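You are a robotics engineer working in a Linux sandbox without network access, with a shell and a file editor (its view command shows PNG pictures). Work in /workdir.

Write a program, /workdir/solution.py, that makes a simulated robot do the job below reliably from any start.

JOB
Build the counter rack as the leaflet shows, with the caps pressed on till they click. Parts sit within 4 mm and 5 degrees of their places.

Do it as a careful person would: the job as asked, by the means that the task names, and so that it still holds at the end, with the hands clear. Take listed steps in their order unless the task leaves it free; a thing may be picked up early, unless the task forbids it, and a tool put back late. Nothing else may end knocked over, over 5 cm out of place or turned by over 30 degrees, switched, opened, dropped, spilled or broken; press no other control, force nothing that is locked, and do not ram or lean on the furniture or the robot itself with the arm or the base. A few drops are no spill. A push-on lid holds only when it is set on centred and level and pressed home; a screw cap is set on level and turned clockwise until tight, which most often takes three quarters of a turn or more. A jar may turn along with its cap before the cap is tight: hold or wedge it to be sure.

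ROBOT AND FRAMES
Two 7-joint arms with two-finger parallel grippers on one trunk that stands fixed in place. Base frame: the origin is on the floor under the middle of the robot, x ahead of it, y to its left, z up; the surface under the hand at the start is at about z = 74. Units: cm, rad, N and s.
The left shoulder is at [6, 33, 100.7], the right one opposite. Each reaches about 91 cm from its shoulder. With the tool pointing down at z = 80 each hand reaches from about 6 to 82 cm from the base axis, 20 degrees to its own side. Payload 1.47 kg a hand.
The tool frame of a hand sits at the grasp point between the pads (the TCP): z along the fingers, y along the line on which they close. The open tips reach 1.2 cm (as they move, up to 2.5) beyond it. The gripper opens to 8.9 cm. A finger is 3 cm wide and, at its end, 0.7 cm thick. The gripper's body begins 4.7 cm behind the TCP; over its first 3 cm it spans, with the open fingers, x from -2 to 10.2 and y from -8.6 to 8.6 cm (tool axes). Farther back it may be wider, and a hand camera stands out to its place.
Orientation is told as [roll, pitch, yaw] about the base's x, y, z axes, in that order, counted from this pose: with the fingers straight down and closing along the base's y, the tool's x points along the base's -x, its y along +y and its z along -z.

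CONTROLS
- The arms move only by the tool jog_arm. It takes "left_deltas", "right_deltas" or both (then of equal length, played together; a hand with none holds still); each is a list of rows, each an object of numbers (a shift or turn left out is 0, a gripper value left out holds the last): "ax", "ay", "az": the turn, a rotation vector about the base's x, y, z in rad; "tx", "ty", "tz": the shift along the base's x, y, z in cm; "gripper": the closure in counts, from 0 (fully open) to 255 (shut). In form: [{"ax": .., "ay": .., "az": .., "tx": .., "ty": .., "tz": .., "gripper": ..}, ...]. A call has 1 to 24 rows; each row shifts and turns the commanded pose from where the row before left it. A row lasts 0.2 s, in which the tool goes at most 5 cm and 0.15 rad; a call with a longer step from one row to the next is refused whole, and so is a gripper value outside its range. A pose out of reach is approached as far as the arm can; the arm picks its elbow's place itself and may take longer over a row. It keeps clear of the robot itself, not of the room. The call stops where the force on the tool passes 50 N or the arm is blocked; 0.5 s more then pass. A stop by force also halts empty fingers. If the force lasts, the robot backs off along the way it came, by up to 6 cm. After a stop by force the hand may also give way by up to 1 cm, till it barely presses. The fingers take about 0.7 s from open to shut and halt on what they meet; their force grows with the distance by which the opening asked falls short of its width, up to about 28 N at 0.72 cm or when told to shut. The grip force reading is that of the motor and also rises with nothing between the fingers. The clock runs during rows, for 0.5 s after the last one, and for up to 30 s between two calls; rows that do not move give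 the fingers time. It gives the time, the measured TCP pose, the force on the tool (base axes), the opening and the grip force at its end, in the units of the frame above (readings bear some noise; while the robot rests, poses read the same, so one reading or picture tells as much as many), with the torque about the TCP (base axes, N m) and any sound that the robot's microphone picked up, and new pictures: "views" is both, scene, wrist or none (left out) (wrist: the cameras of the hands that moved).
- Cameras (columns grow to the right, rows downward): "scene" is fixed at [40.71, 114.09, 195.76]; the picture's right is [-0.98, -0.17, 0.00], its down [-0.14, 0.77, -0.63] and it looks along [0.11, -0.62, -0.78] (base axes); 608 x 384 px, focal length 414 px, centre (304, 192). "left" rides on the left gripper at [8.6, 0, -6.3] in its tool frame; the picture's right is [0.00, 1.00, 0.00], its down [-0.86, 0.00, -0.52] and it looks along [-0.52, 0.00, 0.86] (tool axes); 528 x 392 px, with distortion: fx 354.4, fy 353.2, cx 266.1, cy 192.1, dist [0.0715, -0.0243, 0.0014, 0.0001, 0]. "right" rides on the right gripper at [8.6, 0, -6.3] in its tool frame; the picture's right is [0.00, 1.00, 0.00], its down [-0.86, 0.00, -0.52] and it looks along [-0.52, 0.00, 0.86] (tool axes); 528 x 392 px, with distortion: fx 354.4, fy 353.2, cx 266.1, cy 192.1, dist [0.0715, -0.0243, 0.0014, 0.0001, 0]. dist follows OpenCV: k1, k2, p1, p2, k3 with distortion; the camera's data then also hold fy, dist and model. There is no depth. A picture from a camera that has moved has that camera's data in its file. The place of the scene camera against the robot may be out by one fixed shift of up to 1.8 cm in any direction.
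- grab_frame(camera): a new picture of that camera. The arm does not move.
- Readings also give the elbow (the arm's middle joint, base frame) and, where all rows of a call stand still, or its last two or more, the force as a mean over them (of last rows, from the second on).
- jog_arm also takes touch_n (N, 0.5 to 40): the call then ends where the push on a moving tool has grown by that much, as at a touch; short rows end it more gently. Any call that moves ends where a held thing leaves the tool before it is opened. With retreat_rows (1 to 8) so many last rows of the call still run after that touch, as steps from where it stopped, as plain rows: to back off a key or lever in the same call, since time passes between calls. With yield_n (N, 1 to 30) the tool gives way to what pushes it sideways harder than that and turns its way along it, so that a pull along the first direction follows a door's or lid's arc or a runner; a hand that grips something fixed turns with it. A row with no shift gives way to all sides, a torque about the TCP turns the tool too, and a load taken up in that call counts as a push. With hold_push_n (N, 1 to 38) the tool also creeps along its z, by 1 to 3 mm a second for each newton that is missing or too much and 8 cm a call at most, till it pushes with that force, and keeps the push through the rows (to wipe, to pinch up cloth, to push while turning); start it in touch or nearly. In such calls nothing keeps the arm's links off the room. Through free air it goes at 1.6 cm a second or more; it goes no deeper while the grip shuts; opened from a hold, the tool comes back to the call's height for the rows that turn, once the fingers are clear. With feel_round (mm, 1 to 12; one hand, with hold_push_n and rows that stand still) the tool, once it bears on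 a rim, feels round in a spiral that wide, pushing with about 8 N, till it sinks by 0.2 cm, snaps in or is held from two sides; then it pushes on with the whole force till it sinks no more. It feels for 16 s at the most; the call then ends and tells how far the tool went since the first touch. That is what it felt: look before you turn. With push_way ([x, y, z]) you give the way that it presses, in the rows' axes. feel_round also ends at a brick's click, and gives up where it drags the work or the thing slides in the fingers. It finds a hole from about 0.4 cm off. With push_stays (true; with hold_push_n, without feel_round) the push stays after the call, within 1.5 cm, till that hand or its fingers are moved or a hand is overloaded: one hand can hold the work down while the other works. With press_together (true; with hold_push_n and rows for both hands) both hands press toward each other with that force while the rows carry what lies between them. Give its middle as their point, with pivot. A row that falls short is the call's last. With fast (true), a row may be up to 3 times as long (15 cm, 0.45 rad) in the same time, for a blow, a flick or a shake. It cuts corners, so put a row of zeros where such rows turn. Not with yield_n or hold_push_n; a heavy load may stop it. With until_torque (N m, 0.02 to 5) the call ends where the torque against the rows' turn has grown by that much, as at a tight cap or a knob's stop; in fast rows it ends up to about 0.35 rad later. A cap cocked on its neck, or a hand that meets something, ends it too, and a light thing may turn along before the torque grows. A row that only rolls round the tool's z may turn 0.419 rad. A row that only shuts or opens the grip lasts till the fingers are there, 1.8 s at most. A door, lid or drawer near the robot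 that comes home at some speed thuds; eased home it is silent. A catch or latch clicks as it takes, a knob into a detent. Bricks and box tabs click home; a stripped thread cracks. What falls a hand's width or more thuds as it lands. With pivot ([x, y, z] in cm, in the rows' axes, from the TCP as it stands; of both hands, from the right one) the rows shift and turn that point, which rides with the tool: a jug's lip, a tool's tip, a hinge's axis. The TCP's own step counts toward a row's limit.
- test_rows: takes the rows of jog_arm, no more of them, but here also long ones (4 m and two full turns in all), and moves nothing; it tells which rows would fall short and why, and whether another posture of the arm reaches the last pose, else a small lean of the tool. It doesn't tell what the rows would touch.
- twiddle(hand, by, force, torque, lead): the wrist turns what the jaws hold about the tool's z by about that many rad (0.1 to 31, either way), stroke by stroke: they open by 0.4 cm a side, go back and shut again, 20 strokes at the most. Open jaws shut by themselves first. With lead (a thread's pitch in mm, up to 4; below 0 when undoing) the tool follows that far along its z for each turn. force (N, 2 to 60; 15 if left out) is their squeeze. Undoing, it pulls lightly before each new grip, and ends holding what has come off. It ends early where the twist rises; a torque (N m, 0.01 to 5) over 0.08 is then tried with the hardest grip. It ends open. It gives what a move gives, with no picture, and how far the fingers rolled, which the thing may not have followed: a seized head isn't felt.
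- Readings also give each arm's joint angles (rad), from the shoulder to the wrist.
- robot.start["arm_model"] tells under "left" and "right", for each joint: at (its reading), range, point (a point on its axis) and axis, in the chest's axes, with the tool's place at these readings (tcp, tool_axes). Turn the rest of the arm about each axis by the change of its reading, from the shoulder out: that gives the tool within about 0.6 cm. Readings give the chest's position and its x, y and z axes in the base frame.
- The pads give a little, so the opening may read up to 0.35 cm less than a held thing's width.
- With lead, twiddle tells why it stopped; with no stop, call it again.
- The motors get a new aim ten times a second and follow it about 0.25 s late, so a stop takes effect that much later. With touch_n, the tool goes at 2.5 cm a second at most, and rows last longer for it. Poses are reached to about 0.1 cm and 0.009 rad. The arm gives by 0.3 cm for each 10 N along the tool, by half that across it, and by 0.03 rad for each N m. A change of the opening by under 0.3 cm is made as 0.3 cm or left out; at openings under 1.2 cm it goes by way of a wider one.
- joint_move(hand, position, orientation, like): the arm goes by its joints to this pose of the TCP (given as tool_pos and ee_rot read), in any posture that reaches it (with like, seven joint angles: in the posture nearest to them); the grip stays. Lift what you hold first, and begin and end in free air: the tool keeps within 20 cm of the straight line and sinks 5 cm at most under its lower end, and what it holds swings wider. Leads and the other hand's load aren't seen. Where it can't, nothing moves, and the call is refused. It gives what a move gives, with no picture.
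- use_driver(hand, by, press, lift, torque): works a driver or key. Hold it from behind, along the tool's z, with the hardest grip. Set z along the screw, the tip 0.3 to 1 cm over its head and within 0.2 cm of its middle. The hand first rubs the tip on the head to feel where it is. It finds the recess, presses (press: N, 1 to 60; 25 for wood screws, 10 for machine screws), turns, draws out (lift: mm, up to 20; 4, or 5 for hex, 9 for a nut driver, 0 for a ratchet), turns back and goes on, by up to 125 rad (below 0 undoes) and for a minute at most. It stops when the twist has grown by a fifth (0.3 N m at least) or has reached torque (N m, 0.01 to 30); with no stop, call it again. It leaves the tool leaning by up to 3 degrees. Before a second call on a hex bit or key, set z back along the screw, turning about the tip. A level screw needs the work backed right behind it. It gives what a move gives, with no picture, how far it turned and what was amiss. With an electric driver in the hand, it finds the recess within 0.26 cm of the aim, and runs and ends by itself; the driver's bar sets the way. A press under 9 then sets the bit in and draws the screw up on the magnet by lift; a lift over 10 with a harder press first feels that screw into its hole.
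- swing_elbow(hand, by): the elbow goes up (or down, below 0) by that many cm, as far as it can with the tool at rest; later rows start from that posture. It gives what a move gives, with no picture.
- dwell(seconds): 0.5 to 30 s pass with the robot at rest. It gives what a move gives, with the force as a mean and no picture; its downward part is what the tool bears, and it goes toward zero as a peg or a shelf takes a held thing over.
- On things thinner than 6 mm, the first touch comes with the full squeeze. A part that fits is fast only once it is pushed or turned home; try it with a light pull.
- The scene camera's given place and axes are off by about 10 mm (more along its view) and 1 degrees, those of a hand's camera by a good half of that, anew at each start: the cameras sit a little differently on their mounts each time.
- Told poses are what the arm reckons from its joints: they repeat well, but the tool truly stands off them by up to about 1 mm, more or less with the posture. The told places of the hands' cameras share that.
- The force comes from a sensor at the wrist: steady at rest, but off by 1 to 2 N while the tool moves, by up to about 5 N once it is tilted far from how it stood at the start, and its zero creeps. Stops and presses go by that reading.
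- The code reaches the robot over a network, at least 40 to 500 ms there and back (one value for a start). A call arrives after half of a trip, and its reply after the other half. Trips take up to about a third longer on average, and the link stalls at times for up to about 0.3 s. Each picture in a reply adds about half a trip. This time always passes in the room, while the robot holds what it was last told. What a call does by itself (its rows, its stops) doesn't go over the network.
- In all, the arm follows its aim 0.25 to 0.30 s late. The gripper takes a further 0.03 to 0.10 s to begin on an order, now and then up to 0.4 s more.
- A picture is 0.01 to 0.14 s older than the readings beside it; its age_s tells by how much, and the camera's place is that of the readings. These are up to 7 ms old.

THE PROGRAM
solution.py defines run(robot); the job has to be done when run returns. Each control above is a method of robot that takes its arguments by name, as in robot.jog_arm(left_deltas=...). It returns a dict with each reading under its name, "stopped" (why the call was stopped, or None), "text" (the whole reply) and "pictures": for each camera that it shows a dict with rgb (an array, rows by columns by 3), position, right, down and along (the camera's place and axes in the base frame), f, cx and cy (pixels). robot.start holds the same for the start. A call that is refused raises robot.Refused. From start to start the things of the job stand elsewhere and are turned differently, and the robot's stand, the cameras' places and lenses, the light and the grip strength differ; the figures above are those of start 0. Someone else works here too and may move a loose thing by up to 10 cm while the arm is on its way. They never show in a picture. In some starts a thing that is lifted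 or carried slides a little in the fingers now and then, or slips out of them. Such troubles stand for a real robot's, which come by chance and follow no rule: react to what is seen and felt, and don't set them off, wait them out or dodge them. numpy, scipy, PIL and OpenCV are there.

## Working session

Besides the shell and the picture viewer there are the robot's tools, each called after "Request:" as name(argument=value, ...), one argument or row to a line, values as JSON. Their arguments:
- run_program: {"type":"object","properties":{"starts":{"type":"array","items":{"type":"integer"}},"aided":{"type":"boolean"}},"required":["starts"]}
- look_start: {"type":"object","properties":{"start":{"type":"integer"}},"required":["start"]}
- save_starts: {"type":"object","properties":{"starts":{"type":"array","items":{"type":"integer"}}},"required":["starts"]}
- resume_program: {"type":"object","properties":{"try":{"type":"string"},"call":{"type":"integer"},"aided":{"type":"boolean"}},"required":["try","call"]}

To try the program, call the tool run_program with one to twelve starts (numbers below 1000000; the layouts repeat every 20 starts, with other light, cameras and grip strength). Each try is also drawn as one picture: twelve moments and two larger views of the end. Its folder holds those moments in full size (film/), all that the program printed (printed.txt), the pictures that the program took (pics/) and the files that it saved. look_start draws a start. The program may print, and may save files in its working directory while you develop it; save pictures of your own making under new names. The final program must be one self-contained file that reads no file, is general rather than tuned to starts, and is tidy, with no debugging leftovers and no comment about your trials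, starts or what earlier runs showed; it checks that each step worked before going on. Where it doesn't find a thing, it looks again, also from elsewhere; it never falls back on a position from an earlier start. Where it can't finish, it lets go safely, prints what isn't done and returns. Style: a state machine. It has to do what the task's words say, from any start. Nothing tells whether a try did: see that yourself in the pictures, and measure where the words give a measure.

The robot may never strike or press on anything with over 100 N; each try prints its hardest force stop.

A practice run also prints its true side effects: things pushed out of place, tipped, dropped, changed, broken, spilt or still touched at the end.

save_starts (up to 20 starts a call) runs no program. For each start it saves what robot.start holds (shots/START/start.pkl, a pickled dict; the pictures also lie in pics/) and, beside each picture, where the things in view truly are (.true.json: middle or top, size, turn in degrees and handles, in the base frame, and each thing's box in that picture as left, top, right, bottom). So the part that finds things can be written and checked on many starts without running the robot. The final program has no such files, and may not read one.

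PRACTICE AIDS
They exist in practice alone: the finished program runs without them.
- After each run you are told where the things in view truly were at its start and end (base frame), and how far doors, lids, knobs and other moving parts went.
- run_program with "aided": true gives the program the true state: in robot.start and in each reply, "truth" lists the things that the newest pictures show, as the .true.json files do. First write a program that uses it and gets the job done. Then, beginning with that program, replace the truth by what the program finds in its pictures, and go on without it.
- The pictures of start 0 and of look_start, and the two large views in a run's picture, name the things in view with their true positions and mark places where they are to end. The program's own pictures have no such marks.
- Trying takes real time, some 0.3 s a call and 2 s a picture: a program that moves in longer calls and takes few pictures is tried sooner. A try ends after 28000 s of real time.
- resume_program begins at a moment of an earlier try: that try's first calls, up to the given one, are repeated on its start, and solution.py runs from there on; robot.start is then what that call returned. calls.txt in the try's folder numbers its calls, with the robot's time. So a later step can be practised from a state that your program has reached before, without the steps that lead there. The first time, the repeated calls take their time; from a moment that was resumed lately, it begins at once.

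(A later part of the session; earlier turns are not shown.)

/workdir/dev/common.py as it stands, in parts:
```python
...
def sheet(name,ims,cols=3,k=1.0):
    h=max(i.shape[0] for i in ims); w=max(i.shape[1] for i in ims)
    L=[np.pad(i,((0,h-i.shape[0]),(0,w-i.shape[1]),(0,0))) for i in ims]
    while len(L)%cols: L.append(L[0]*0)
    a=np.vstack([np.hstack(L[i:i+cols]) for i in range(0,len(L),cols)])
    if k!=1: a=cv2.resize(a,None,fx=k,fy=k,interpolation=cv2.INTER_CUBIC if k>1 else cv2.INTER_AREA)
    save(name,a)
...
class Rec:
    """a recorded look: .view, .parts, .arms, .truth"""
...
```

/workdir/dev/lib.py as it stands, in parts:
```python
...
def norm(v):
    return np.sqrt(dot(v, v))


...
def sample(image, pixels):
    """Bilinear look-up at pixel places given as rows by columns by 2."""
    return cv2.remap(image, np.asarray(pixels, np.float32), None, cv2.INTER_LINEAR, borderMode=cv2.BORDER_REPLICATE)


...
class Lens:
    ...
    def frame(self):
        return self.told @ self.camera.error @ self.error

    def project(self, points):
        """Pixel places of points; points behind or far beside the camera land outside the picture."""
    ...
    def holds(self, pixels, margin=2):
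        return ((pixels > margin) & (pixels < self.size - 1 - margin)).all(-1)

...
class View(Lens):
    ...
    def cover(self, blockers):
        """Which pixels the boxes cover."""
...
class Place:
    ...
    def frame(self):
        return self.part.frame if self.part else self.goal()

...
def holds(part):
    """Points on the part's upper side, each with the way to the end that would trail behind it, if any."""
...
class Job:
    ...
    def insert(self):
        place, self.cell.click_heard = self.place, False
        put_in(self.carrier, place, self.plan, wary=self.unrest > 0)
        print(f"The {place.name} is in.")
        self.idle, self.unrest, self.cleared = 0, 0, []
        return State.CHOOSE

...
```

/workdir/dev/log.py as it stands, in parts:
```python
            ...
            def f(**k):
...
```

View /workdir/runs/026_start109/film.png

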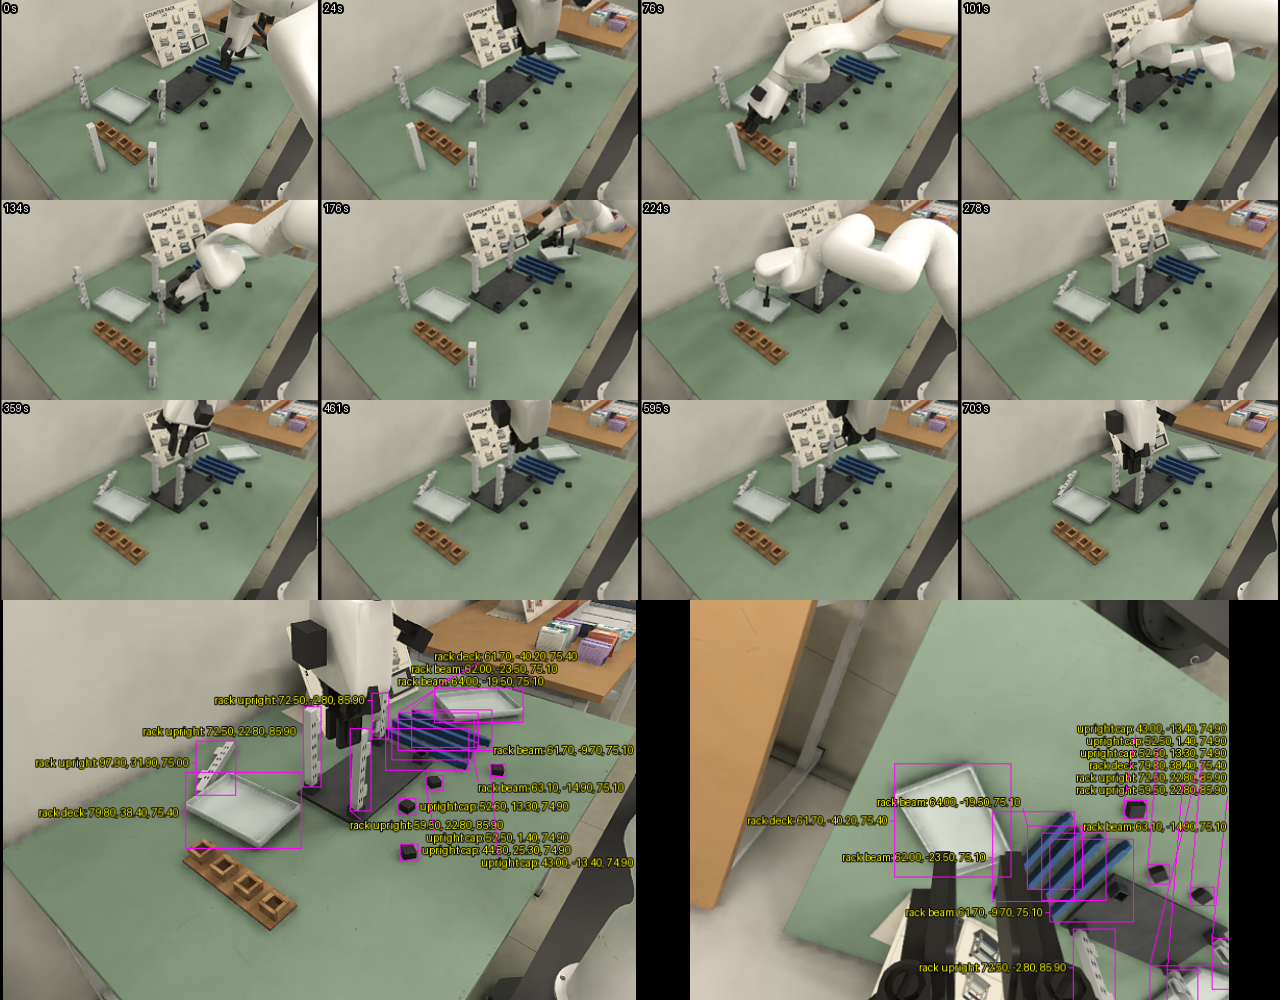

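```bash
cd /workdir && cat dev/src/52_detect.py; cat dev/common.py | head -70
```

```text
# --------------------------------------------------------------------------------------
# Finding the parts in a set of pictures
# --------------------------------------------------------------------------------------

WHOLE_TABLE = np.array([(26.0, 100.0), (-82.0, 82.0)])
ROOM = np.array([*WHOLE_TABLE, (TABLE - 1, TABLE + 33)])
GOOD_SUPPORT, NEW_SUPPORT, SURE_SUPPORT = 0.32, 0.4, 0.5


class Chart:
    """The pictures laid over one another on level planes: what lies in a plane agrees in all."""

    SCALE, BORDER = 3, 72

    def __init__(self, views, tall=()):
        self.views, self.origin, self.layers = views, WHOLE_TABLE[:, 0], {}
        self.cells = (np.diff(WHOLE_TABLE)[:, 0] // 2).astype(int) + 1
        self.size = self.cells * 2 * self.SCALE
        self.sources = []
        for view in views:
            clear = 1 - cv2.dilate(view.cover([*view.blockers, *(part.blocker for part in tall)]), np.ones((5, 5)))
            clear[[0, -1]] = clear[:, [0, -1]] = 0
            tones = cv2.GaussianBlur(view.rgb @ COLOUR_AXES, (0, 0), 0.8)
            self.sources.append((cv2.merge([*cv2.split(tones), clear.astype(np.float32)]), cv2.merge(view.classes[:COOL])))

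    def place(self, cell):
        return self.origin + (np.asarray(cell) + 0.5) / self.SCALE

    def layer(self, height):
        """Maps of the colour classes, and of the edges by the cosine and sine of twice their way."""
        if height not in self.layers:
            axes = [start + 2 * np.arange(-1, count + 1) + 1 for start, count in zip(self.origin, self.cells)]
            grid, rim = np.stack(np.meshgrid(*axes, [height], indexing="ij"), -1)[:, :, 0], 2 * self.SCALE
            total, weight = np.zeros((*self.size, 6), np.float32), np.zeros((*self.size, 1), np.float32)
            for view, (tones, classes) in zip(self.views, self.sources):
                pixels = cv2.resize(view.project(grid).astype(np.float32), None, fx=rim, fy=rim)[rim:-rim, rim:-rim]
                flat = sample(tones, pixels)
                clear = cv2.erode(np.ascontiguousarray(flat[..., 3]), np.ones((3, 3)))[..., None]
                gx, gy = (cv2.Sobel(flat, -1, k, 1 - k)[..., :3] / (4 * flat[..., :1] + 100) for k in (0, 1))
                xx, yy, xy = dot(gx, gx), dot(gy, gy), dot(gx, gy)
                edges = cv2.merge([xx - yy, 2 * xy]) / (xx + yy + 0.07 ** 2)[..., None]
                total[..., :4] += sample(classes, pixels) * clear
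                total[..., 4:] += edges * clear
                weight += clear
            maps = (total / (weight + 0.2)).transpose(2, 0, 1)
            self.layers[height] = np.pad(maps, ((0, 0), (self.BORDER,) * 2, (self.BORDER,) * 2))
        return self.layers[height]

    def probes(self, shape, rest):
        """Where to look for the shape's colour, for other colours and for its level edges."""
        coarse = np.isinf(shape.spacing) & ~shape.printed
        points, normals = apply(rest, shape.points[coarse]), shape.normals[coarse] @ rest[:3, :3].T
        upper = normals[..., 2].min(1) > -0.9
        points, normals = points[upper], normals[upper]
        outward = unit((normals * (np.abs(normals[..., 2:]) < 0.9) * (1, 1, 0)).sum(1))
        outer = ~shape.contains(apply(inverse(rest), points + 1.2 * outward - 0.2 * Z)) & (dot(outward, points - rest[:3, 3]) > 0)
        chosen = np.random.default_rng(0).permutation(np.nonzero(outer)[0])[:40]
        points, outward, level = points[chosen], outward[chosen], normals[chosen, :, 2].max(1) > 0.9
        low = np.round(points[:, 2] * 2) / 2
        heights = np.where(points[:, 2] < TABLE + 7, low, 3 * np.round(points[:, 2] / 3))
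        return points, outward, level, heights

    def guesses(self, shape, rest):
        """Scores and frames for the shape, lying as in rest but shifted and turned on the level."""
        points, outward, level, heights = self.probes(shape, rest)
        layers, colour = [self.layer(height) for height in heights], min(shape.colour, LIGHT)
        period = math.pi if shape is BAR else 2 * math.pi / len(shape.symmetry)
        step = np.clip(0.55 / norm(points[:, :2]).max(), 3 * DEG, 15 * DEG)
        best, best_yaw = np.zeros(self.size, np.float32), np.zeros(self.size, np.float32)
        for yaw in np.arange(0, period, step):
            rotation, score = turn(yaw * Z), np.zeros(self.size, np.float32)
            for point, way, edge, maps in zip(points @ rotation.T, outward @ rotation.T, level, layers):
                terms = [(colour, -0.5, 1.0), (colour, 1.1, -0.6)]
                if edge:
                    terms += [(4, 0.0, way[0] ** 2 - way[1] ** 2), (5, 0.0, 2 * way[0] * way[1])]
                for channel, offset, weight in terms:
                    x, y = (self.BORDER + round(self.SCALE * (point[k] + offset * way[k])) for k in (0, 1))
                    cv2.scaleAdd(maps[channel, x:x + self.size[0], y:y + self.size[1]], weight / len(points), score, score)
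            best_yaw[score > best] = yaw
            np.maximum(best, score, out=best)
        peaks = np.argwhere((best >= cv2.dilate(best, np.ones((7, 7)))) & (best > 0.45))
        return [(best[x, y], pose((*self.place((x, y)), 0), turn(best_yaw[x, y] * Z)) @ rest) for x, y in peaks]


def overlaps(shape, frame, parts, depth):
    """Whether the shape would reach into the table or into a part; a thing may stand in the holder."""
    others = merged([solid(part.frame, part.shape.hull if part.shape is LEAFLET else part.shape.boxes)
                     for part in parts if part.shape is not HOLDER])
    body = solid(pose(), shape.hull if shape is LEAFLET else shape.boxes)
    return min(body_gaps(frame[None], body, others)[0], table_gaps(frame[None], body)[0]) < -depth


def levelled(shape, frame):
    """The frame, turned about the shape's middle until its steepest axis is upright."""
    steepest = frame[:3, np.argmax(np.abs(frame[2, :3]))]
    lean = cross(steepest * np.sign(steepest[2]), Z)
    return turned(frame, unit(lean) * math.asin(min(1, norm(lean))), apply(frame, shape.middle))


def settled(views, shape, fit, blockers):
    """The fit, or one that rests squarely on the table if that suits the pictures as well."""
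    rest = shape.resting(levelled(shape, fit.frame), TABLE)
    if norm(apply(rest, shape.corners) - apply(fit.frame, shape.corners)).max() > 1.5:
        return fit
    resting = fit_pose(views, shape, rest, on_table(0.5, 0.05), blockers, (5, 2))
    sunk = apply(fit.frame, shape.corners)[:, 2].min() < TABLE + 0.3
    return resting if resting.support > (0.8 if sunk else 0.97) * fit.support else fit


def evidence(fit):
    return (fit.support - 0.25) * math.sqrt(fit.count)


def best_fit(views, shape, frames, freedom, blockers, reaches=(7, 3, 2), centre=None, margin=0.0):
    """The best of the fits that begin at each of the frames; another has to beat the first one by the margin."""
    if len(frames) > 3:
        fits = [fit_pose(views, shape, frame, freedom, blockers, reaches[:1], centre) for frame in frames[1:]]
        frames = [frames[0], *(fit.frame for fit in sorted(fits, key=evidence)[-3:])]
    first, *others = (fit_pose(views, shape, frame, freedom, blockers, reaches, centre) for frame in frames)
    return max([first, *(fit for fit in others if evidence(fit) > evidence(first) + margin)], key=evidence)


def turned_over(shape, frame):
    """The frame, and those in which the shape lies in the same spot with another side up."""
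    bottom = apply(frame, shape.corners)[:, 2].min()
    return [shape.resting(frame @ alike, bottom) for alike in shape.alike]


def right_way_up(views, shape, frame, blockers):
    """A cap has the same outline upside down, but its top is even and its hollow is not."""
    if shape is not CAP:
        return frame
    grid, votes = np.array(list(itertools.product(np.linspace(-0.95, 0.95, 7), repeat=2))), 0.0
    for view in views:
        facing = unit(view.frame[:3, 3] - apply(frame, CAP.middle)) @ frame[:3, 2]
        points = apply(frame, np.column_stack([grid, np.full(len(grid), CAP_HEIGHT * (facing > 0))]))
        pixels = view.project(points)
        if abs(facing) > 0.4 and view.holds(pixels).all() and view.unblocked(points, blockers).all():
            darkest, brightest = np.percentile(sample(cv2.blur(view.rgb, (3, 3)), pixels[None]).sum(-1), (10, 90))
            votes += facing * (2 * ramp(brightest / (darkest + 1), 1.22, 1.5) - 1) / norm(points[0] - view.frame[:3, 3])
    return frame @ CAP_FLIP if votes > 0 else frame


def usual_guesses(chart, shape):
    """Frames at which the shape may stand on the table as it was laid out, each with its variants."""
    rest = shape.resting(pose(rotation=LEAFLET_LEAN if shape is LEAFLET else np.eye(3)), TABLE)
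    spins = pose(rotation=turn(np.outer(np.arange(0, 360, 30 if shape is UPRIGHT else 360) * DEG, Z)))
    return [(score, frame @ spins) for score, frame in chart.guesses(shape, rest)]


def fallen_guesses(chart, shape, heights):
    """Frames at which the shape may have come to lie, on any side and on top of other things."""
    template, rotation = (BAR, turn(X * math.pi / 2)) if shape is UPRIGHT else (shape, np.eye(3))
    rest = pose(-rotation @ shape.middle, rotation)
    return [(score, turned_over(shape, frame)) for height in heights
            for score, frame in chart.guesses(template, template.resting(rest, height))]


def colour_votes(view, colour, known, points):
    """For each point, how far the picture speaks for or against something unknown of the colour being there."""
    alike, every = (cv2.dilate(view.cover([*view.blockers, *(part.blocker for part in parts)]), np.ones((5, 5)))
                    for parts in ([part for part in known if min(part.shape.colour, LIGHT) == colour], known))
    shown = cv2.dilate(view.classes[colour], np.ones((3, 3)))
    votes = np.pad((shown * (1 - alike) - 2 * (1 - shown) * (1 - every))[1:-1, 1:-1], 1)
    eye = view.frame[:3, 3]
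    beyond = (eye + (points - eye) * (eye[2] - TABLE) / np.maximum(eye[2] - points[..., 2:], 1.0))[..., :2]
    before_table = ((beyond > WHOLE_TABLE[:, 0] + 5) & (beyond < WHOLE_TABLE[:, 1] - 5)).all(-1)
    return np.minimum(sample(votes, view.project(points).reshape(len(points), -1, 2)).reshape(before_table.shape), before_table)


def leaning_guesses(views, shape, known):
    """Frames in any attitude at which the shape would explain most of its colour, found by a narrowing random search."""
    random, eyes = np.random.default_rng(0), np.array([view.frame[:3, 3] for view in views])
    grid = np.stack(np.meshgrid(*(np.arange(*limits) + 0.5 for limits in ROOM), indexing="ij"), -1)
    votes = np.stack([colour_votes(view, min(shape.colour, LIGHT), known, grid) for view in views], -1)
    seeds, size = grid[votes.sum(-1) > 1.5], np.diff((BAR if shape is UPRIGHT else shape).bounds)[:, 0]
    if not len(seeds):
        return []
    votes[[0, -1]] = votes[:, [0, -1]] = votes[:, :, [0, -1]] = -1.0
    probes = random.uniform(-0.5, 0.5, (60, 3)) * size

    def scores(frames):
        places = probes @ frames[:, :3, :3].transpose(0, 2, 1) + frames[:, None, :3, 3] - ROOM[:, 0]
        cells = np.clip(places.astype(int), 0, np.array(grid.shape[:3]) - 1)
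        areas = np.abs(unit(eyes - frames[:, None, :3, 3]) @ frames[:, :3, :3]) @ (size.prod() / size)
        return dot(votes[cells[..., 0], cells[..., 1], cells[..., 2]].mean(1), areas)

    def scattered(frames, count, spread):
        steps = spread * random.normal(size=(len(frames) * count, 6)) * (np.arange(len(frames) * count) % count > 0)[:, None]
        frames = np.repeat(frames, count, 0)
        return pose(frames[:, :3, 3] + 2.0 * steps[:, :3], turn(0.25 * steps[:, 3:]) @ frames[:, :3, :3])

    frames = pose(random.choice(seeds, 8000), Rotation.random(8000, random).as_matrix())
    for spread in np.geomspace(1.0, 0.08, 16):
        frames = scattered(frames[np.argsort(-scores(frames))[:round(200 * spread)]], 40, spread)
        frames = frames[scores(frames).reshape(-1, 40).argmax(1) + np.arange(0, len(frames), 40)]
    blockers, fits = [part.blocker for part in known], []
    for _ in range(3):
        fits += [fit_pose(views, shape, frame @ pose(-shape.middle), any_way(1.2, 0.12), blockers, (20, 10, 5, 3)) for frame in frames]
        fits.sort(key=evidence, reverse=True)
        if fits[0].support > SURE_SUPPORT:
            break
        frames = scattered(np.array([fit.frame @ pose(shape.middle) for fit in fits[:2]]), 6, 0.35)
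    return [(evidence(fit), [fit.frame]) for fit in fits]


def is_double(views, shape, frame, parts):
    """Whether the pictures show a known part of the same kind where the shape would be."""
    twins = [(part.frame, grown(shape.hull, 0.5)) for part in parts if part.shape is shape]
    axis = np.argmax(np.diff(shape.bounds))
    points = apply(frame, shape.middle + np.outer(np.linspace(-0.4, 0.4, 5), np.diff(shape.bounds)[axis] * np.eye(3)[axis]))
    hits = [~view.unblocked(1.3 * points - 0.3 * view.frame[:3, 3], twins) & view.unblocked(points)
            for view in views if view.holds(view.project(points)).all()]
    return bool(hits) and np.mean(hits) > 0.7


def examine(views, shape, frames, freedom, others):
    """The best fit from these frames; one that does not agree with the other parts has no support."""
    blockers = [part.blocker for part in others]
    fit = fit_pose(views, shape, frames[0], freedom, blockers, (7,))
    if fit.support > 0.5 * GOOD_SUPPORT:
        fit = best_fit(views, shape, frames, freedom, blockers)
    if fit.support > 0.8 * GOOD_SUPPORT:
        fit = best_fit(views, shape, turned_over(shape, fit.frame), freedom, blockers, (5, 3, 2), margin=0.08)
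        if shape is DECK:
            flipped = fit_pose(views, shape, fit.frame @ DECK_FLIP, any_way(0.5, 0.03), blockers, (5, 3, 2))
            fit = max(fit, flipped, key=lambda each: each.detail + 0.5 * each.support + 0.02 * each.frame[2, 2])
        fit = settled(views, shape, fit, blockers)
        sunk_in = overlaps(shape, fit.frame, others, 0.9 if shape is DECK else 0.5)
        if evidence(fit) < 1.6 or sunk_in or is_double(views, shape, fit.frame, others):
            return fit._replace(support=0.8 * GOOD_SUPPORT)
    return fit


def confirm(views, shape, guesses, known, freedom, least):
    """Fits the likeliest guesses and yields the parts that the pictures bear out, till too many have failed."""
    others, patience = list(known), 2.0
    for _, frames in sorted(guesses, key=lambda guess: -guess[0]):
        frames = [frame for frame in frames if not overlaps(shape, frame, others, 0.9)]
        if frames and not is_double(views, shape, frames[0], others):
            fit = examine(views, shape, frames, freedom, others)
            if fit.support > least:
                others.append(Part(shape, right_way_up(views, shape, fit.frame, [other.blocker for other in others])))
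                yield others[-1]
            elif (patience := patience - 0.04 - fit.support) < 0:
                return


def find(chart, shape, wanted, known, hints=(), shelves=()):
    """Up to so many parts of the shape besides the known ones; hints are frames at which one may be."""
    found = []

    def search(guesses, freedom, least):
        found.extend(itertools.islice(confirm(chart.views, shape, guesses, [*known, *found], freedom, least), wanted - len(found)))

    search([(0, [frame]) for frame in hints], any_way(0.8, 0.08), NEW_SUPPORT)
    if len(found) < wanted:
        search(usual_guesses(chart, shape), np.diag([0.6, 0.6, 0.3, 0.004, 0.004, 0.15]), GOOD_SUPPORT)
    if len(found) < wanted and shape in (UPRIGHT, BEAM, DECK, CAP):
        search(fallen_guesses(chart, shape, [*TABLE + np.arange(4.0), *shelves]), any_way(0.7, 0.08), NEW_SUPPORT)
    if len(found) < wanted and shape in (UPRIGHT, BEAM, DECK):
        search(leaning_guesses(chart.views, shape, [*known, *found]), any_way(0.4, 0.04), NEW_SUPPORT)
    return found
import pickle, json, numpy as np, cv2
def load(s): return pickle.load(open(f'/workdir/shots/{s}/start.pkl','rb'))
def truth(s):
    out=[]
    for c in ['scene','left','right']:
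        for t in json.load(open(f'/workdir/shots/{s}/pics/000_{c}.true.json'))['things']:
            if not any(o['name']==t['name'] and o['centre']==t['centre'] for o in out): out.append(t)
    return sorted(out,key=lambda t:t['name'])
def save(name,rgb): cv2.imwrite(f'/workdir/tmp/{name}.png',np.ascontiguousarray(rgb[...,::-1]))
def recs(n):
    import glob
    return pickle.load(open(glob.glob(f'/workdir/runs/{n:03d}_*/rec.pkl')[0],'rb'))
def sheet(name,ims,cols=3,k=1.0):
    h=max(i.shape[0] for i in ims); w=max(i.shape[1] for i in ims)
    L=[np.pad(i,((0,h-i.shape[0]),(0,w-i.shape[1]),(0,0))) for i in ims]
    while len(L)%cols: L.append(L[0]*0)
    a=np.vstack([np.hstack(L[i:i+cols]) for i in range(0,len(L),cols)])
    if k!=1: a=cv2.resize(a,None,fx=k,fy=k,interpolation=cv2.INTER_CUBIC if k>1 else cv2.INTER_AREA)
    save(name,a)
def true_parts(T):
    """(shape, frame) from truth list; lying uprights are skipped"""
    import lib as L
    out=[]
    for t in T:
        sh={'rack upright':L.UPRIGHT,'rack beam':L.BEAM,'rack deck':L.DECK,'upright cap':L.CAP,'rack plinth':L.PLINTH,'upright holder':L.HOLDER}.get(t['name'])
        if sh is None or t['tilt']>3: continue
        R=L.turn(L.Z*(t['yaw']+90*(sh is L.HOLDER))*L.DEG)
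        out.append((sh,L.pose(np.array(t['centre'])-R@sh.bounds.mean(1),R)))
    return out
def tool_of(state,h):
    import lib as L
    return L.pose(state[h+'_tool_pos'],L.Rotation.from_euler('xyz',state[h+'_ee_rot']).as_matrix()@L.TOOL_DOWN)
def view_of(r,cams):
    import lib as L
    h=r['h']; fb=L.finger_boxes(r['state'][h+'_opening'])[:8].copy(); fb[...,0]-=.1; fb[...,1]+=.1
    return L.View(r['pic'],cams[h],[(tool_of(r['state'],h),fb)])
def overlay(view,parts,k=2,gamma=0.7,crop=None):
    import lib as L
    im=cv2.resize((255*(view.rgb/255)**gamma).astype(np.uint8),None,fx=k,fy=k,interpolation=cv2.INTER_CUBIC)
    for p in parts:
        i,P,o,ol=L.visible_edges(view,p.shape,p.frame,[q.blocker for q in parts if q is not p])
        for (u,v),a in zip((view.project(P)+.5)*k-.5,ol):
            cv2.circle(im,(int(u*16),int(v*16)),16,(255,0,0) if a else (255,255,0),-1,cv2.LINE_AA,4)
    if crop is not None:
        x0,y0,x1,y1=crop; im=im[int(y0*k):int(y1*k),int(x0*k):int(x1*k)]
    return im
def measure_faces(views,parts,shape,reach=3,blur=0.8):
    """offsets of each box face from the edge residuals"""
    import lib as L
    n=len(shape.boxes)*6; A=np.eye(n)*1e-2; b=np.zeros(n); D=[]
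    for p in parts:
        if p.shape is not shape: continue
        for v in views:
            t=L.trace(v,shape,p.frame,[q.blocker for q in parts if q is not p],reach)
            if not t: continue
            t=L.Trace(*[x[~shape.printed[t.index]] for x in t]); J=np.zeros((len(t.index),n)); g=t.slopes@p.frame[:3,:3]
            for k in range(2):
                N=shape.normals[t.index,k]; ax=np.abs(N).argmax(1); side=(N.sum(1)>0).astype(int)
                J[np.arange(len(ax)),shape.owner[t.index]*6+ax*2+side]=g[np.arange(len(ax)),ax]
            D.append((J,t.offsets,t.weights))
    J,O,W=[np.vstack(x) for x in zip(*D)]; x=np.zeros(n)
    for bl in np.geomspace(reach/2,blur,10):
        s,a,_=L.associate(O,W,J@x,bl); H=(J.T*s)@J+np.eye(n)*10; x=np.linalg.solve(H,(J.T*s)@a)
    return shape.boxes+x.reshape(-1,3,2),np.sqrt(np.diag(np.linalg.inv(H))).reshape(-1,3,2)
def survey(s):
    import glob
    return pickle.load(open(sorted(glob.glob(f'/workdir/runs/00[678]_start{s}/rec.pkl'))[-1],'rb'))
def survey_views(s):
    import lib as L
    cams={'left':L.Camera(),'right':L.Camera()}
```

```bash
cd /workdir && sed -n 70,140p dev/common.py; cat tmp/q4.py; cat tmp/v2.py; dev/sl 026_start109 118 330 160 "move" | head -30; ls runs/026_start109/rec | sort -n | tr '\n' ' '
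```

```text
    cams={'left':L.Camera(),'right':L.Camera()}
    return [L.View(r['pic'],cams[r['h']],r['blockers']) for r in survey(s)]
def found_parts(s):
    """parts as detected in the recorded survey, or from the truth where there is none"""
    import lib as L, os
    SH={x.name:x for x in (L.PLINTH,L.UPRIGHT,L.BEAM,L.DECK,L.CAP,L.HOLDER,L.LEAFLET)}
    if os.path.exists(f'/workdir/tmp/found{s}.pkl'): return [L.Part(SH[n],f) for n,f in pickle.load(open(f'/workdir/tmp/found{s}.pkl','rb'))]
    P=[L.Part(*p) for p in true_parts(truth(s))]
    if not any(p.shape is L.PLINTH for p in P): P.append(L.Part(L.PLINTH,L.pose((71,10,74),L.turn(-L.Z*np.pi/2))))
    P=[L.Part(p.shape,p.shape.resting(p.frame,74.)) for p in P]
    ref=found_parts(14); d=[p for p in P if p.shape is L.PLINTH][0].centre-ref[0].centre
    return P+[L.Part(p.shape,L.shifted(p.frame,d*(1,1,0))) for p in ref if p.shape in (L.LEAFLET,L.HOLDER) and not any(q.shape is p.shape for q in P)]
class Rec:
    """a recorded look: .view, .parts, .arms, .truth"""
    def __init__(s,run,n,cams=None):
        import lib as L, glob
        d=pickle.load(open(glob.glob(f'/workdir/runs/{run}/rec/{n}.pkl')[0],'rb')); s.d=d; s.h=d['h']
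        SH={x.name:x for x in (L.PLINTH,L.UPRIGHT,L.BEAM,L.DECK,L.CAP,L.HOLDER,L.LEAFLET)}
        cam=(cams or {}).get(s.h) or L.Camera()
        if not cams or s.h not in cams: cam.error=d['error']; cam.table_tone=d['tone']
        if cams is not None: cams[s.h]=cam
        s.view=L.View(d['pic'],cam,d['blockers']); s.truth=d['truth']; s.arms=d['arms']; s.parts=[]
        for nm,f,done in d['parts']:
            s.parts.append(L.Part(SH[nm],f)); s.parts[-1].done=done
def show(run,ns,k=1.5,cols=2,name='a',gamma=.7):
    sheet(name,[overlay(r.view,r.parts,k=k,gamma=gamma) for r in (Rec(run,n) for n in ns)],cols)
def job_at(run,n,robot=None):
    """a Job with the beliefs of a recorded look"""
    import lib as L
    r=Rec(run,n)
    class R: start=load(int(run.split('start')[1])%20); Refused=Exception
    j=L.Job(robot or R()); c=j.cell; c.unseen=[]; c.parts=r.parts
    for a in c.arms:
        d=r.arms[a.name]; a.tool,a.opening,a.joints,a.grip=d['tool'],d['opening'],d['joints'],d['grip']; a.pinch=a.opening
        a.load=None if d['load'] is None else c.parts[d['load']]
    j.places=L.rack_places([p for p in c.parts if p.shape is L.PLINTH][0])
    for pl in j.places:
        pl.part=next((p for p in c.parts if p.done and p.shape is pl.shape and L.norm(p.centre-L.apply(pl.goal(),p.shape.middle))<1.2),None)
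    return j
def job_snap(run,n):
    """a Job with the beliefs of a state snapshot"""
    import lib as L
    d=pickle.load(open(f'/workdir/runs/{run}/snap/{n}.pkl','rb'))
    class R: start=load(int(run.split('start')[1])%20); Refused=Exception
    job=L.Job(R()); cell=job.cell; cell.unseen=[]
    SH={x.name:x for x in (L.PLINTH,L.UPRIGHT,L.BEAM,L.DECK,L.CAP,L.HOLDER,L.LEAFLET)}
    cell.parts=[L.Part(SH[nm],f,dn) for nm,f,dn in d['parts']]; job.places=L.rack_places(cell.parts[0])
    for pl,k in zip(job.places,d['places']): pl.part=None if k is None else cell.parts[k]
    for pl in job.places[-4:]: pl.clicked=bool(pl.part)
    for a in cell.arms:
        e=d['arms'][a.name]; a.tool,a.opening,a.joints,a.grip,a.pinch=e['tool'],e['opening'],e['joints'],e['grip'],e['pinch']; a.aim=a.tool
        a.load=None if e['load'] is None else cell.parts[e['load']]
    return job
import sys,os,time; sys.path.insert(0,'/workdir/dev')
from common import *; import lib as L; from lib import *
np.set_printoptions(precision=2,suppress=True,linewidth=200)
for arg in sys.argv[1:]:
    run,n=arg.split(':'); ns=sorted(int(f[:-4]) for f in os.listdir(f'runs/{run}/snap')); n=[k for k in ns if k>=int(n)][0]
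    ns=sorted(int(f[:-4]) for f in os.listdir(f'runs/{run}/rec')); 
    j=job_snap(run,n); t=time.time()
    print(run,n,j.place.name,[(p.shape.name[0],p.centre.round(0),j.fouls(p)) for p in j.loose(*RESTS) if p.shape is j.place.shape or j.fouls(p)])
    try: s=j.route() if j.carrier else j.choose()
    except (Lost,Setback) as e: print('  !!',e); continue
    if s is State.NUDGE: p=j.nudge_plan; print('  ',s,p.skill.__name__,p.arm.name,p.part.centre,'cost %.1f'%p.cost,p.path[1][:3,3],p.path[-2][:3,3],'z',p.path[1][:3,2],p.path[-2][:3,2],'%.0fs'%(time.time()-t))
    elif s is State.PICK: p=j.pick_plan; print('  ',s,p.arm.name,p.part.centre,'cost %.1f'%p.cost,p.tool[:3,3],p.tool[:3,2],p.width,j.clearing,'%.0fs'%(time.time()-t))
    else: sp,pl=plan_set_down(j.carrier,j.rack_to_come(DECK)); print('  ',s,sp.rest[:3,3],sp.rest[:3,2],pl.cost,'%.0fs'%(time.time()-t))
import sys; sys.path.insert(0,'/workdir/dev')
from common import *
ims=[]
for a in sys.argv[2:]:
    run,ns=a.split(':')
    for n in ns.split(','):
        r=Rec(run,int(n)); ims.append(overlay(r.view,r.parts,k=float(sys.argv[1].split('x')[0]),gamma=.7))
sheet('a',ims,int(sys.argv[1].split('x')[1]))
118 !! INSERT the upright slipped out of the fingers sup .44 n 145
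118 SURVEY cpu 52
132 jog L G212 -> [38.93 55.21 124.03] F [.2 -.2 -.4] op 1.48 
167 stock [137, 167]
167 !! SURVEY not yet found: upright sup .23 n 190
167 SURVEY cpu 81
206 stock [172, 206]
206 !! SURVEY not yet found: upright sup .20 n 221
206 SURVEY cpu 106
238 stock [212, 238]
238 SURVEY cpu 133
270 stock [243, 270]
270 !! SURVEY not yet found: upright sup .25 n 278
270 SURVEY cpu 161
299 stock [274, 299]
299 !! SURVEY not yet found: upright sup .24 n 247
299 SURVEY cpu 188
328 stock [305, 328]
328 GIVE_UP cpu 219
328 LEAVE cpu 219
3.pkl 5.pkl 7.pkl 9.pkl 11.pkl 14.pkl 17.pkl 19.pkl 21.pkl 23.pkl 25.pkl 28.pkl 31.pkl 41.pkl 44.pkl 45.pkl 50.pkl 51.pkl 60.pkl 69.pkl 71.pkl 72.pkl 77.pkl 78.pkl 83.pkl 92.pkl 95.pkl 96.pkl 101.pkl 102.pkl 111.pkl 137.pkl 139.pkl 143.pkl 147.pkl 149.pkl 151.pkl 153.pkl 155.pkl 157.pkl 159.pkl 161.pkl 167.pkl 172.pkl 174.pkl 176.pkl 178.pkl 180.pkl 182.pkl 187.pkl 192.pkl 196.pkl 201.pkl 203.pkl 206.pkl 212.pkl 215.pkl 217.pkl 219.pkl 221.pkl 224.pkl 226.pkl 228.pkl 230.pkl 232.pkl 234.pkl 236.pkl 238.pkl 243.pkl 245.pkl 247.pkl 249.pkl 251.pkl 253.pkl 255.pkl 257.pkl 262.pkl 266.pkl 268.pkl 270.pkl 274.pkl 276.pkl 278.pkl 280.pkl 282.pkl 285.pkl 287.pkl 289.pkl 291.pkl 293.pkl 295.pkl 297.pkl 299.pkl 305.pkl 307.pkl 309.pkl 311.pkl 313.pkl 316.pkl 318.pkl 320.pkl 322.pkl 324.pkl 326.pkl 328.pkl 
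```

```bash
cd /workdir && export OMP_NUM_THREADS=1 OPENBLAS_NUM_THREADS=1 && python3 tmp/v2.py 0.62x4 026_start109:137,139,143,147,149,151,161,167
```

```text
(no output)
```

View /workdir/tmp/a.png

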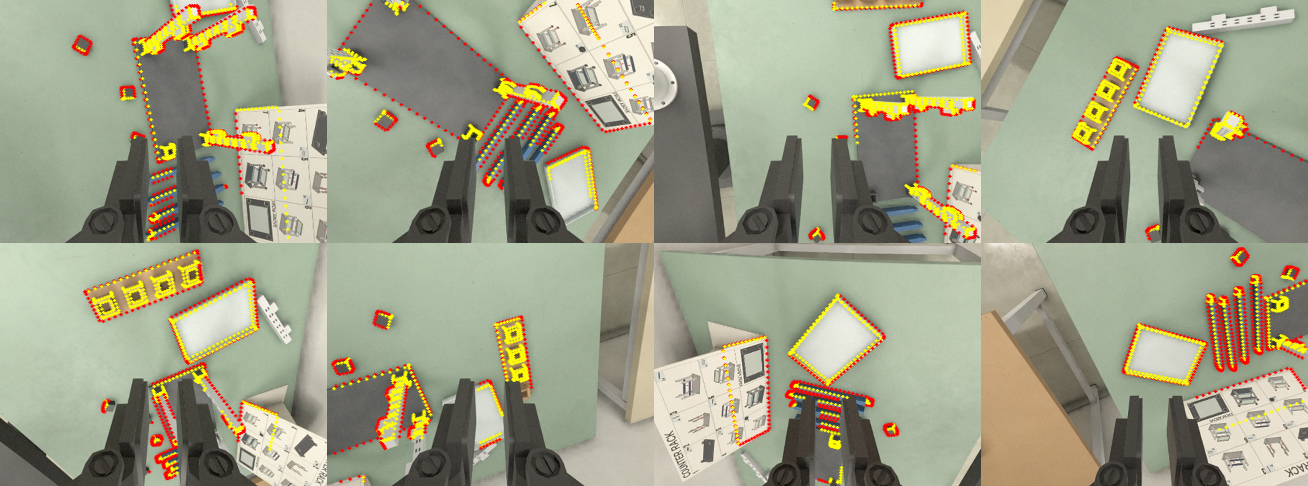

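```bash
cd /workdir && export OMP_NUM_THREADS=1 OPENBLAS_NUM_THREADS=1 && cat > tmp/ext.py <<'E'
import sys,os; sys.path.insert(0,'/workdir/dev')
from common import *; import lib as L; from lib import *
ims=[]
for run in sys.argv[1:]:
    ns=sorted(int(f[:-4]) for f in os.listdir(f'runs/{run}/rec'))[:12]
    xs=np.arange(130,10,-0.4); ys=np.arange(110,-110,-0.4)
    g=np.stack(np.meshgrid(xs,ys,[74.],indexing='ij'),-1)[:,:,0]
    st=[]
    for n in ns:
        v=Rec(run,n).view; px=v.project(g).astype(np.float32)
        im=sample(v.rgb,px); ok=v.holds(px.reshape(-1,2)).reshape(px.shape[:2])&(sample(v.cover(v.blockers).astype(np.float32),px)<0.1)&(((g-v.frame[:3,3])@v.frame[:3,2])>0.62*norm(g-v.frame[:3,3]))
        st.append(np.where(ok[...,None],im,np.nan))
    im=np.nan_to_num(np.nanmedian(st,0)).astype(np.uint8).copy()
    for x in (30,100,110): cv2.line(im,(0,int((130-x)/.4)),(549,int((130-x)/.4)),(255,0,0),1)
    for y in (-80,80): cv2.line(im,(int((110-y)/.4),0),(int((110-y)/.4),299),(255,0,0),1)
    ims.append(im)
sheet('a',ims,2)
E
python3 tmp/ext.py 026_start109 026_start100 026_start103 026_start104 026_start107 026_start111 2>&1 | grep -v Warn | tail -3
```

```text
  im=np.nan_to_num(np.nanmedian(st,0)).astype(np.uint8).copy()
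```

View /workdir/tmp/a.png

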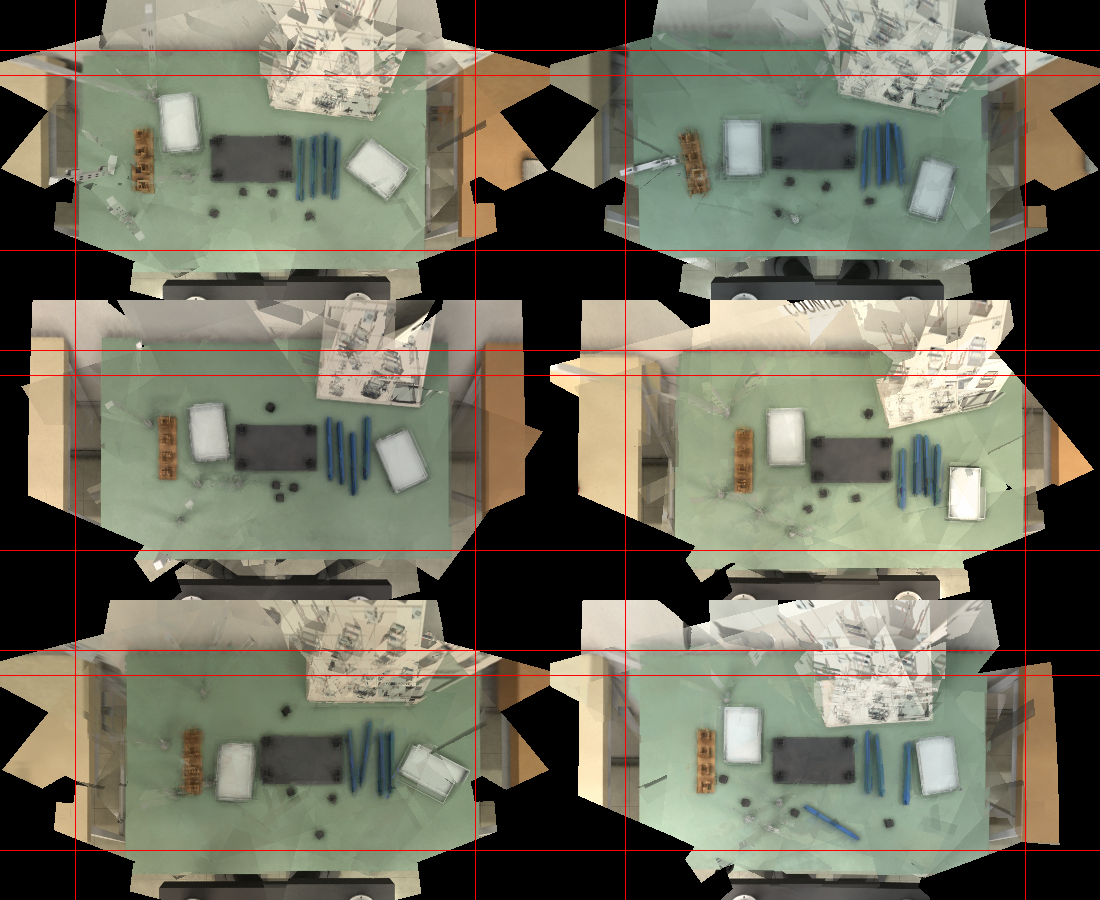

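```bash
cd /workdir && export OMP_NUM_THREADS=1 OPENBLAS_NUM_THREADS=1 && grep -n "WHOLE_TABLE\|ROOM\b" dev/src/*.py | grep -v FINGER_ROOM | cut -c1-170; cat tmp/ln2.py; cat dev/src/50_collision.py | sed -n 1,141p
```

```text
dev/src/52_detect.py:5:WHOLE_TABLE = np.array([(26.0, 100.0), (-82.0, 82.0)])
dev/src/52_detect.py:6:ROOM = np.array([*WHOLE_TABLE, (TABLE - 1, TABLE + 33)])
dev/src/52_detect.py:16:        self.views, self.origin, self.layers = views, WHOLE_TABLE[:, 0], {}
dev/src/52_detect.py:17:        self.cells = (np.diff(WHOLE_TABLE)[:, 0] // 2).astype(int) + 1
dev/src/52_detect.py:167:    before_table = ((beyond > WHOLE_TABLE[:, 0] + 5) & (beyond < WHOLE_TABLE[:, 1] - 5)).all(-1)
dev/src/52_detect.py:174:    grid = np.stack(np.meshgrid(*(np.arange(*limits) + 0.5 for limits in ROOM), indexing="ij"), -1)
dev/src/52_detect.py:183:        places = probes @ frames[:, :3, :3].transpose(0, 2, 1) + frames[:, None, :3, 3] - ROOM[:, 0]
dev/src/64_places.py:6:RACK_ROOM = np.array([span(29, 15, (PLATE, 35))])
dev/src/80_machine.py:87:        return body_gaps(part.frame[None], solid(pose(), part.shape.hull), solid(self.cell.rack[0].frame, RACK_ROOM))[0] < 0
import sys,os,time; sys.path.insert(0,'/workdir/dev')
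from common import *; import lib as L; from lib import *
np.set_printoptions(precision=2,suppress=True,linewidth=200)
NAMES={UPRIGHT:"rack upright", BEAM:"rack beam", DECK:"rack deck", CAP:"upright cap"}
for arg in sys.argv[1:]:
    run,a,b,sh=arg.split(':'); a,b=int(a),int(b); shape=globals()[sh]
    ns=sorted(int(f[:-4]) for f in os.listdir(f'runs/{run}/rec')); ns=[n for n in ns if a<n<=b]
    cams={}; R=[Rec(run,n,cams) for n in ns]; V=[r.view for r in R]; known=R[-1].parts
    T={tuple(t['centre']):t['tilt'] for r in R for t in r.truth or () if t['name']==NAMES[shape] and min([norm(p.centre-t['centre']) for p in known if p.shape is shape]+[9])>1.5}
    t=time.time(); G=leaning_guesses(V,shape,known); print(arg,'%.1fs'%(time.time()-t),T)
    for s,(f,) in sorted(G,key=lambda g:-g[0])[:1]: print('   %.2f'%s,apply(f,shape.bounds.mean(1)),f[:3,2],f[:3,0])
    for p in itertools.islice(confirm(V,shape,G,known,any_way(.4,.04),NEW_SUPPORT),1): print('  FOUND',apply(p.frame,shape.bounds.mean(1)),p.frame[:3,2], fit_pose(V,shape,p.frame,any_way(.1,.01),[q.blocker for q in known],(2,))[1:])
# --------------------------------------------------------------------------------------
# Distances between the robot and the things round it
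# --------------------------------------------------------------------------------------

FAR = 4.0
Solid = namedtuple("Solid", "centres axes halves")


def solid(frame, boxes):
    """Boxes given in a frame, as centres, axes and half sizes in the parent frame."""
    return Solid(apply(frame, boxes.mean(2)), np.broadcast_to(frame[:3, :3], (len(boxes), 3, 3)),
                 np.diff(boxes)[..., 0] / 2)


def merged(solids):
    return Solid(*(np.concatenate(column) for column in zip(solid(pose(), np.zeros((0, 3, 2))), *solids)))


def grown(boxes, margin):
    return boxes + (-margin, margin)


def point_gaps(points, things):
    """Distance from each point to each box."""
    local = points @ things.axes.transpose(1, 0, 2).reshape(3, -1) - np.einsum("mi,mij->mj", things.centres, things.axes).ravel()
    return norm(np.maximum(np.abs(local) - things.halves.ravel(), 0).reshape(len(points), len(things.halves), 3))


def near(things, points, reach):
    """The boxes that may come within reach of the points."""
    extent = np.einsum("mij,mj->mi", np.abs(things.axes), things.halves) + reach
    keep = ((things.centres + extent > points.min(0)) & (things.centres - extent < points.max(0))).all(1)
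    return Solid(*(column[keep] for column in things))


def box_gaps(a, b):
    """Separation of boxes, pair by pair, along the best of their fifteen axes."""
    relative = a.axes.transpose(0, 2, 1) @ b.axes
    size = np.abs(relative)
    offset = np.einsum("nij,ni->nj", a.axes, b.centres - a.centres)
    gap = np.maximum((np.abs(offset) - a.halves - np.einsum("nij,nj->ni", size, b.halves)).max(1),
                     (np.abs(np.einsum("nij,ni->nj", relative, offset)) - b.halves
                      - np.einsum("nij,ni->nj", size, a.halves)).max(1))
    one, two = [1, 2, 0], [2, 0, 1]
    apart = (np.abs(offset[:, two, None] * relative[:, one] - offset[:, one, None] * relative[:, two])
             - a.halves[:, one, None] * size[:, two] - a.halves[:, two, None] * size[:, one]
             - b.halves[:, None, one] * size[:, :, two] - b.halves[:, None, two] * size[:, :, one])
    length = np.sqrt(np.maximum(1 - size ** 2, 1e-9))
    return np.maximum(gap, np.where(length > 0.02, apart / length, -FAR).max((1, 2)))


def table_gaps(frames, body):
    """For each frame, how high over the table it carries the body's lowest corner."""
    depth = dot(np.abs(np.einsum("nj,bjk->nbk", frames[:, 2, :3], body.axes)), body.halves)
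    return (frames[:, 2, :3] @ body.centres.T - depth).min(1) + frames[:, 2, 3] - TABLE


def body_gaps(frames, body, things):
    """For each frame, the least distance from the body's boxes, carried by it, to the things."""
    if len(frames) > 200 or not len(frames):
        return np.concatenate([np.zeros(0), *(body_gaps(frames[k:k + 200], body, things) for k in range(0, len(frames), 200))])
    centres = np.einsum("nij,bj->nbi", frames[:, :3, :3], body.centres) + frames[:, None, :3, 3]
    gaps, radii = np.full(len(frames), FAR), norm(body.halves)
    things = near(things, centres.reshape(-1, 3), radii.max() + FAR)
    if len(things.centres):
        rough = point_gaps(centres.reshape(-1, 3), things).reshape(len(frames), len(radii), -1)
        limit = np.minimum(gaps, (rough - body.halves.min(1)[:, None]).min((1, 2)))
        n, b, m = np.nonzero(rough - radii[:, None] < np.maximum(limit, 0)[:, None, None])
        own = Solid(centres[n, b], frames[n, :3, :3] @ body.axes[b], body.halves[b])
        np.minimum.at(gaps, n, box_gaps(own, Solid(*(column[m] for column in things))))
    return gaps


def hand_boxes(opening, widest=None):
    return np.vstack([grown(PALM, 0.25), finger_boxes(opening, widest)])


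def hand_solid(opening, widest=None):
    return solid(pose(), hand_boxes(opening, widest))


LINK_RADII = np.array([10.0, 7.5, 7.0, 7.0, 7.0, 7.0, 7.0, 6.3, 5.5, 5.0, 4.6, 4.8, 5.0, 5.2, 4.4, 4.4, 4.6, 5.2])
MOVING_BALLS, FORE_BALLS, BODY_BALLS = slice(2, None), slice(9, None), slice(0, 12)


def link_balls(points, axes, tools):
    """Centres of balls that enclose the arm from the shoulder to the gripper's flange."""
    shoulder, elbow, wrist, hinge = points[:, 0], points[:, 3], points[:, 4], axes[:, 5]
    upper = axes[:, 2] * dot(axes[:, 2], elbow - shoulder)[:, None]
    fore = axes[:, 4] * dot(axes[:, 4], wrist - elbow)[:, None]
    tcp, approach = tools[:, :3, 3], tools[:, :3, 2]
    return np.stack([shoulder, shoulder + 0.3 * upper, shoulder + 0.55 * upper, shoulder + 0.8 * upper,
                     elbow + 4 * axes[:, 3], elbow - 4 * axes[:, 3], (elbow + wrist) / 2 - 0.41 * fore,
                     wrist - 0.72 * fore, wrist - 0.56 * fore, wrist - 0.41 * fore - 2 * hinge,
                     wrist - 0.28 * fore - 5 * hinge, wrist - 0.14 * fore - 7 * hinge, wrist - 7 * hinge, wrist,
                     tcp - 18 * approach, tcp - 22 * approach, tcp - 26.5 * approach,
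                     (wrist + tcp - 23.5 * approach) / 2], 1)


def link_cubes(balls, scale):
    return balls[:, :, None] + scale * LINK_RADII[:, None, None] * (-1, 1)


class Space:
    """The room as one arm meets it: the table, the things, the trunk and the other arm."""

    ARM_MARGIN = 0.7

    def __init__(self, kinematics, things, balls, radii):
        self.kinematics, self.things, self.balls, self.radii = kinematics, things, balls, radii

    def hand_gaps(self, tools, body):
        return np.minimum(body_gaps(tools, body, self.things), table_gaps(tools, body))

    def arm_gaps(self, joints, body):
        """Least distance of the arm from everything, and of the hand and its load from the robot."""
        gaps = [self.batch_gaps(joints[k:k + 200], body) for k in range(0, len(joints), 200)]
        return np.concatenate([np.zeros(0), *gaps])

    def batch_gaps(self, joints, body):
        points, axes, tools = self.kinematics.frames(joints)
        centres = link_balls(points, axes, tools)
        moving, radii = centres[:, MOVING_BALLS], LINK_RADII[MOVING_BALLS] + self.ARM_MARGIN
        gaps = np.minimum(FAR, (moving[..., 2] - radii).min(1) - TABLE)
        things = near(self.things, moving.reshape(-1, 3), radii.max() + FAR)
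        if len(things.centres):
            apart = point_gaps(moving.reshape(-1, 3), things).min(1).reshape(len(tools), -1)
            gaps = np.minimum(gaps, (apart - radii).min(1))
        apart = cdist(moving.reshape(-1, 3), self.balls) - self.radii
        gaps = np.minimum(gaps, (apart.min(1).reshape(len(tools), -1) - radii).min(1))
        folded = norm(centres[:, FORE_BALLS, None] - centres[:, None, :2]) - LINK_RADII[:2]
        gaps = np.minimum(gaps, (folded.min(2) - LINK_RADII[FORE_BALLS]).min(1))
        others = np.concatenate([np.broadcast_to(self.balls, (len(tools),) + self.balls.shape), centres[:, BODY_BALLS]], 1)
        local = (others - tools[:, None, :3, 3]) @ tools[:, :3, :3]
        reach = np.r_[self.radii, LINK_RADII[BODY_BALLS]]
        posture, ball = np.nonzero(norm(local) - reach < (norm(body.centres) + norm(body.halves)).max() + FAR)
        np.minimum.at(gaps, posture, point_gaps(local[posture, ball], body).min(1) - reach[ball])
        return gaps

    def gaps(self, joints, body):
        return np.minimum(self.arm_gaps(joints, body), self.hand_gaps(self.kinematics.frames(joints)[2], body))
```

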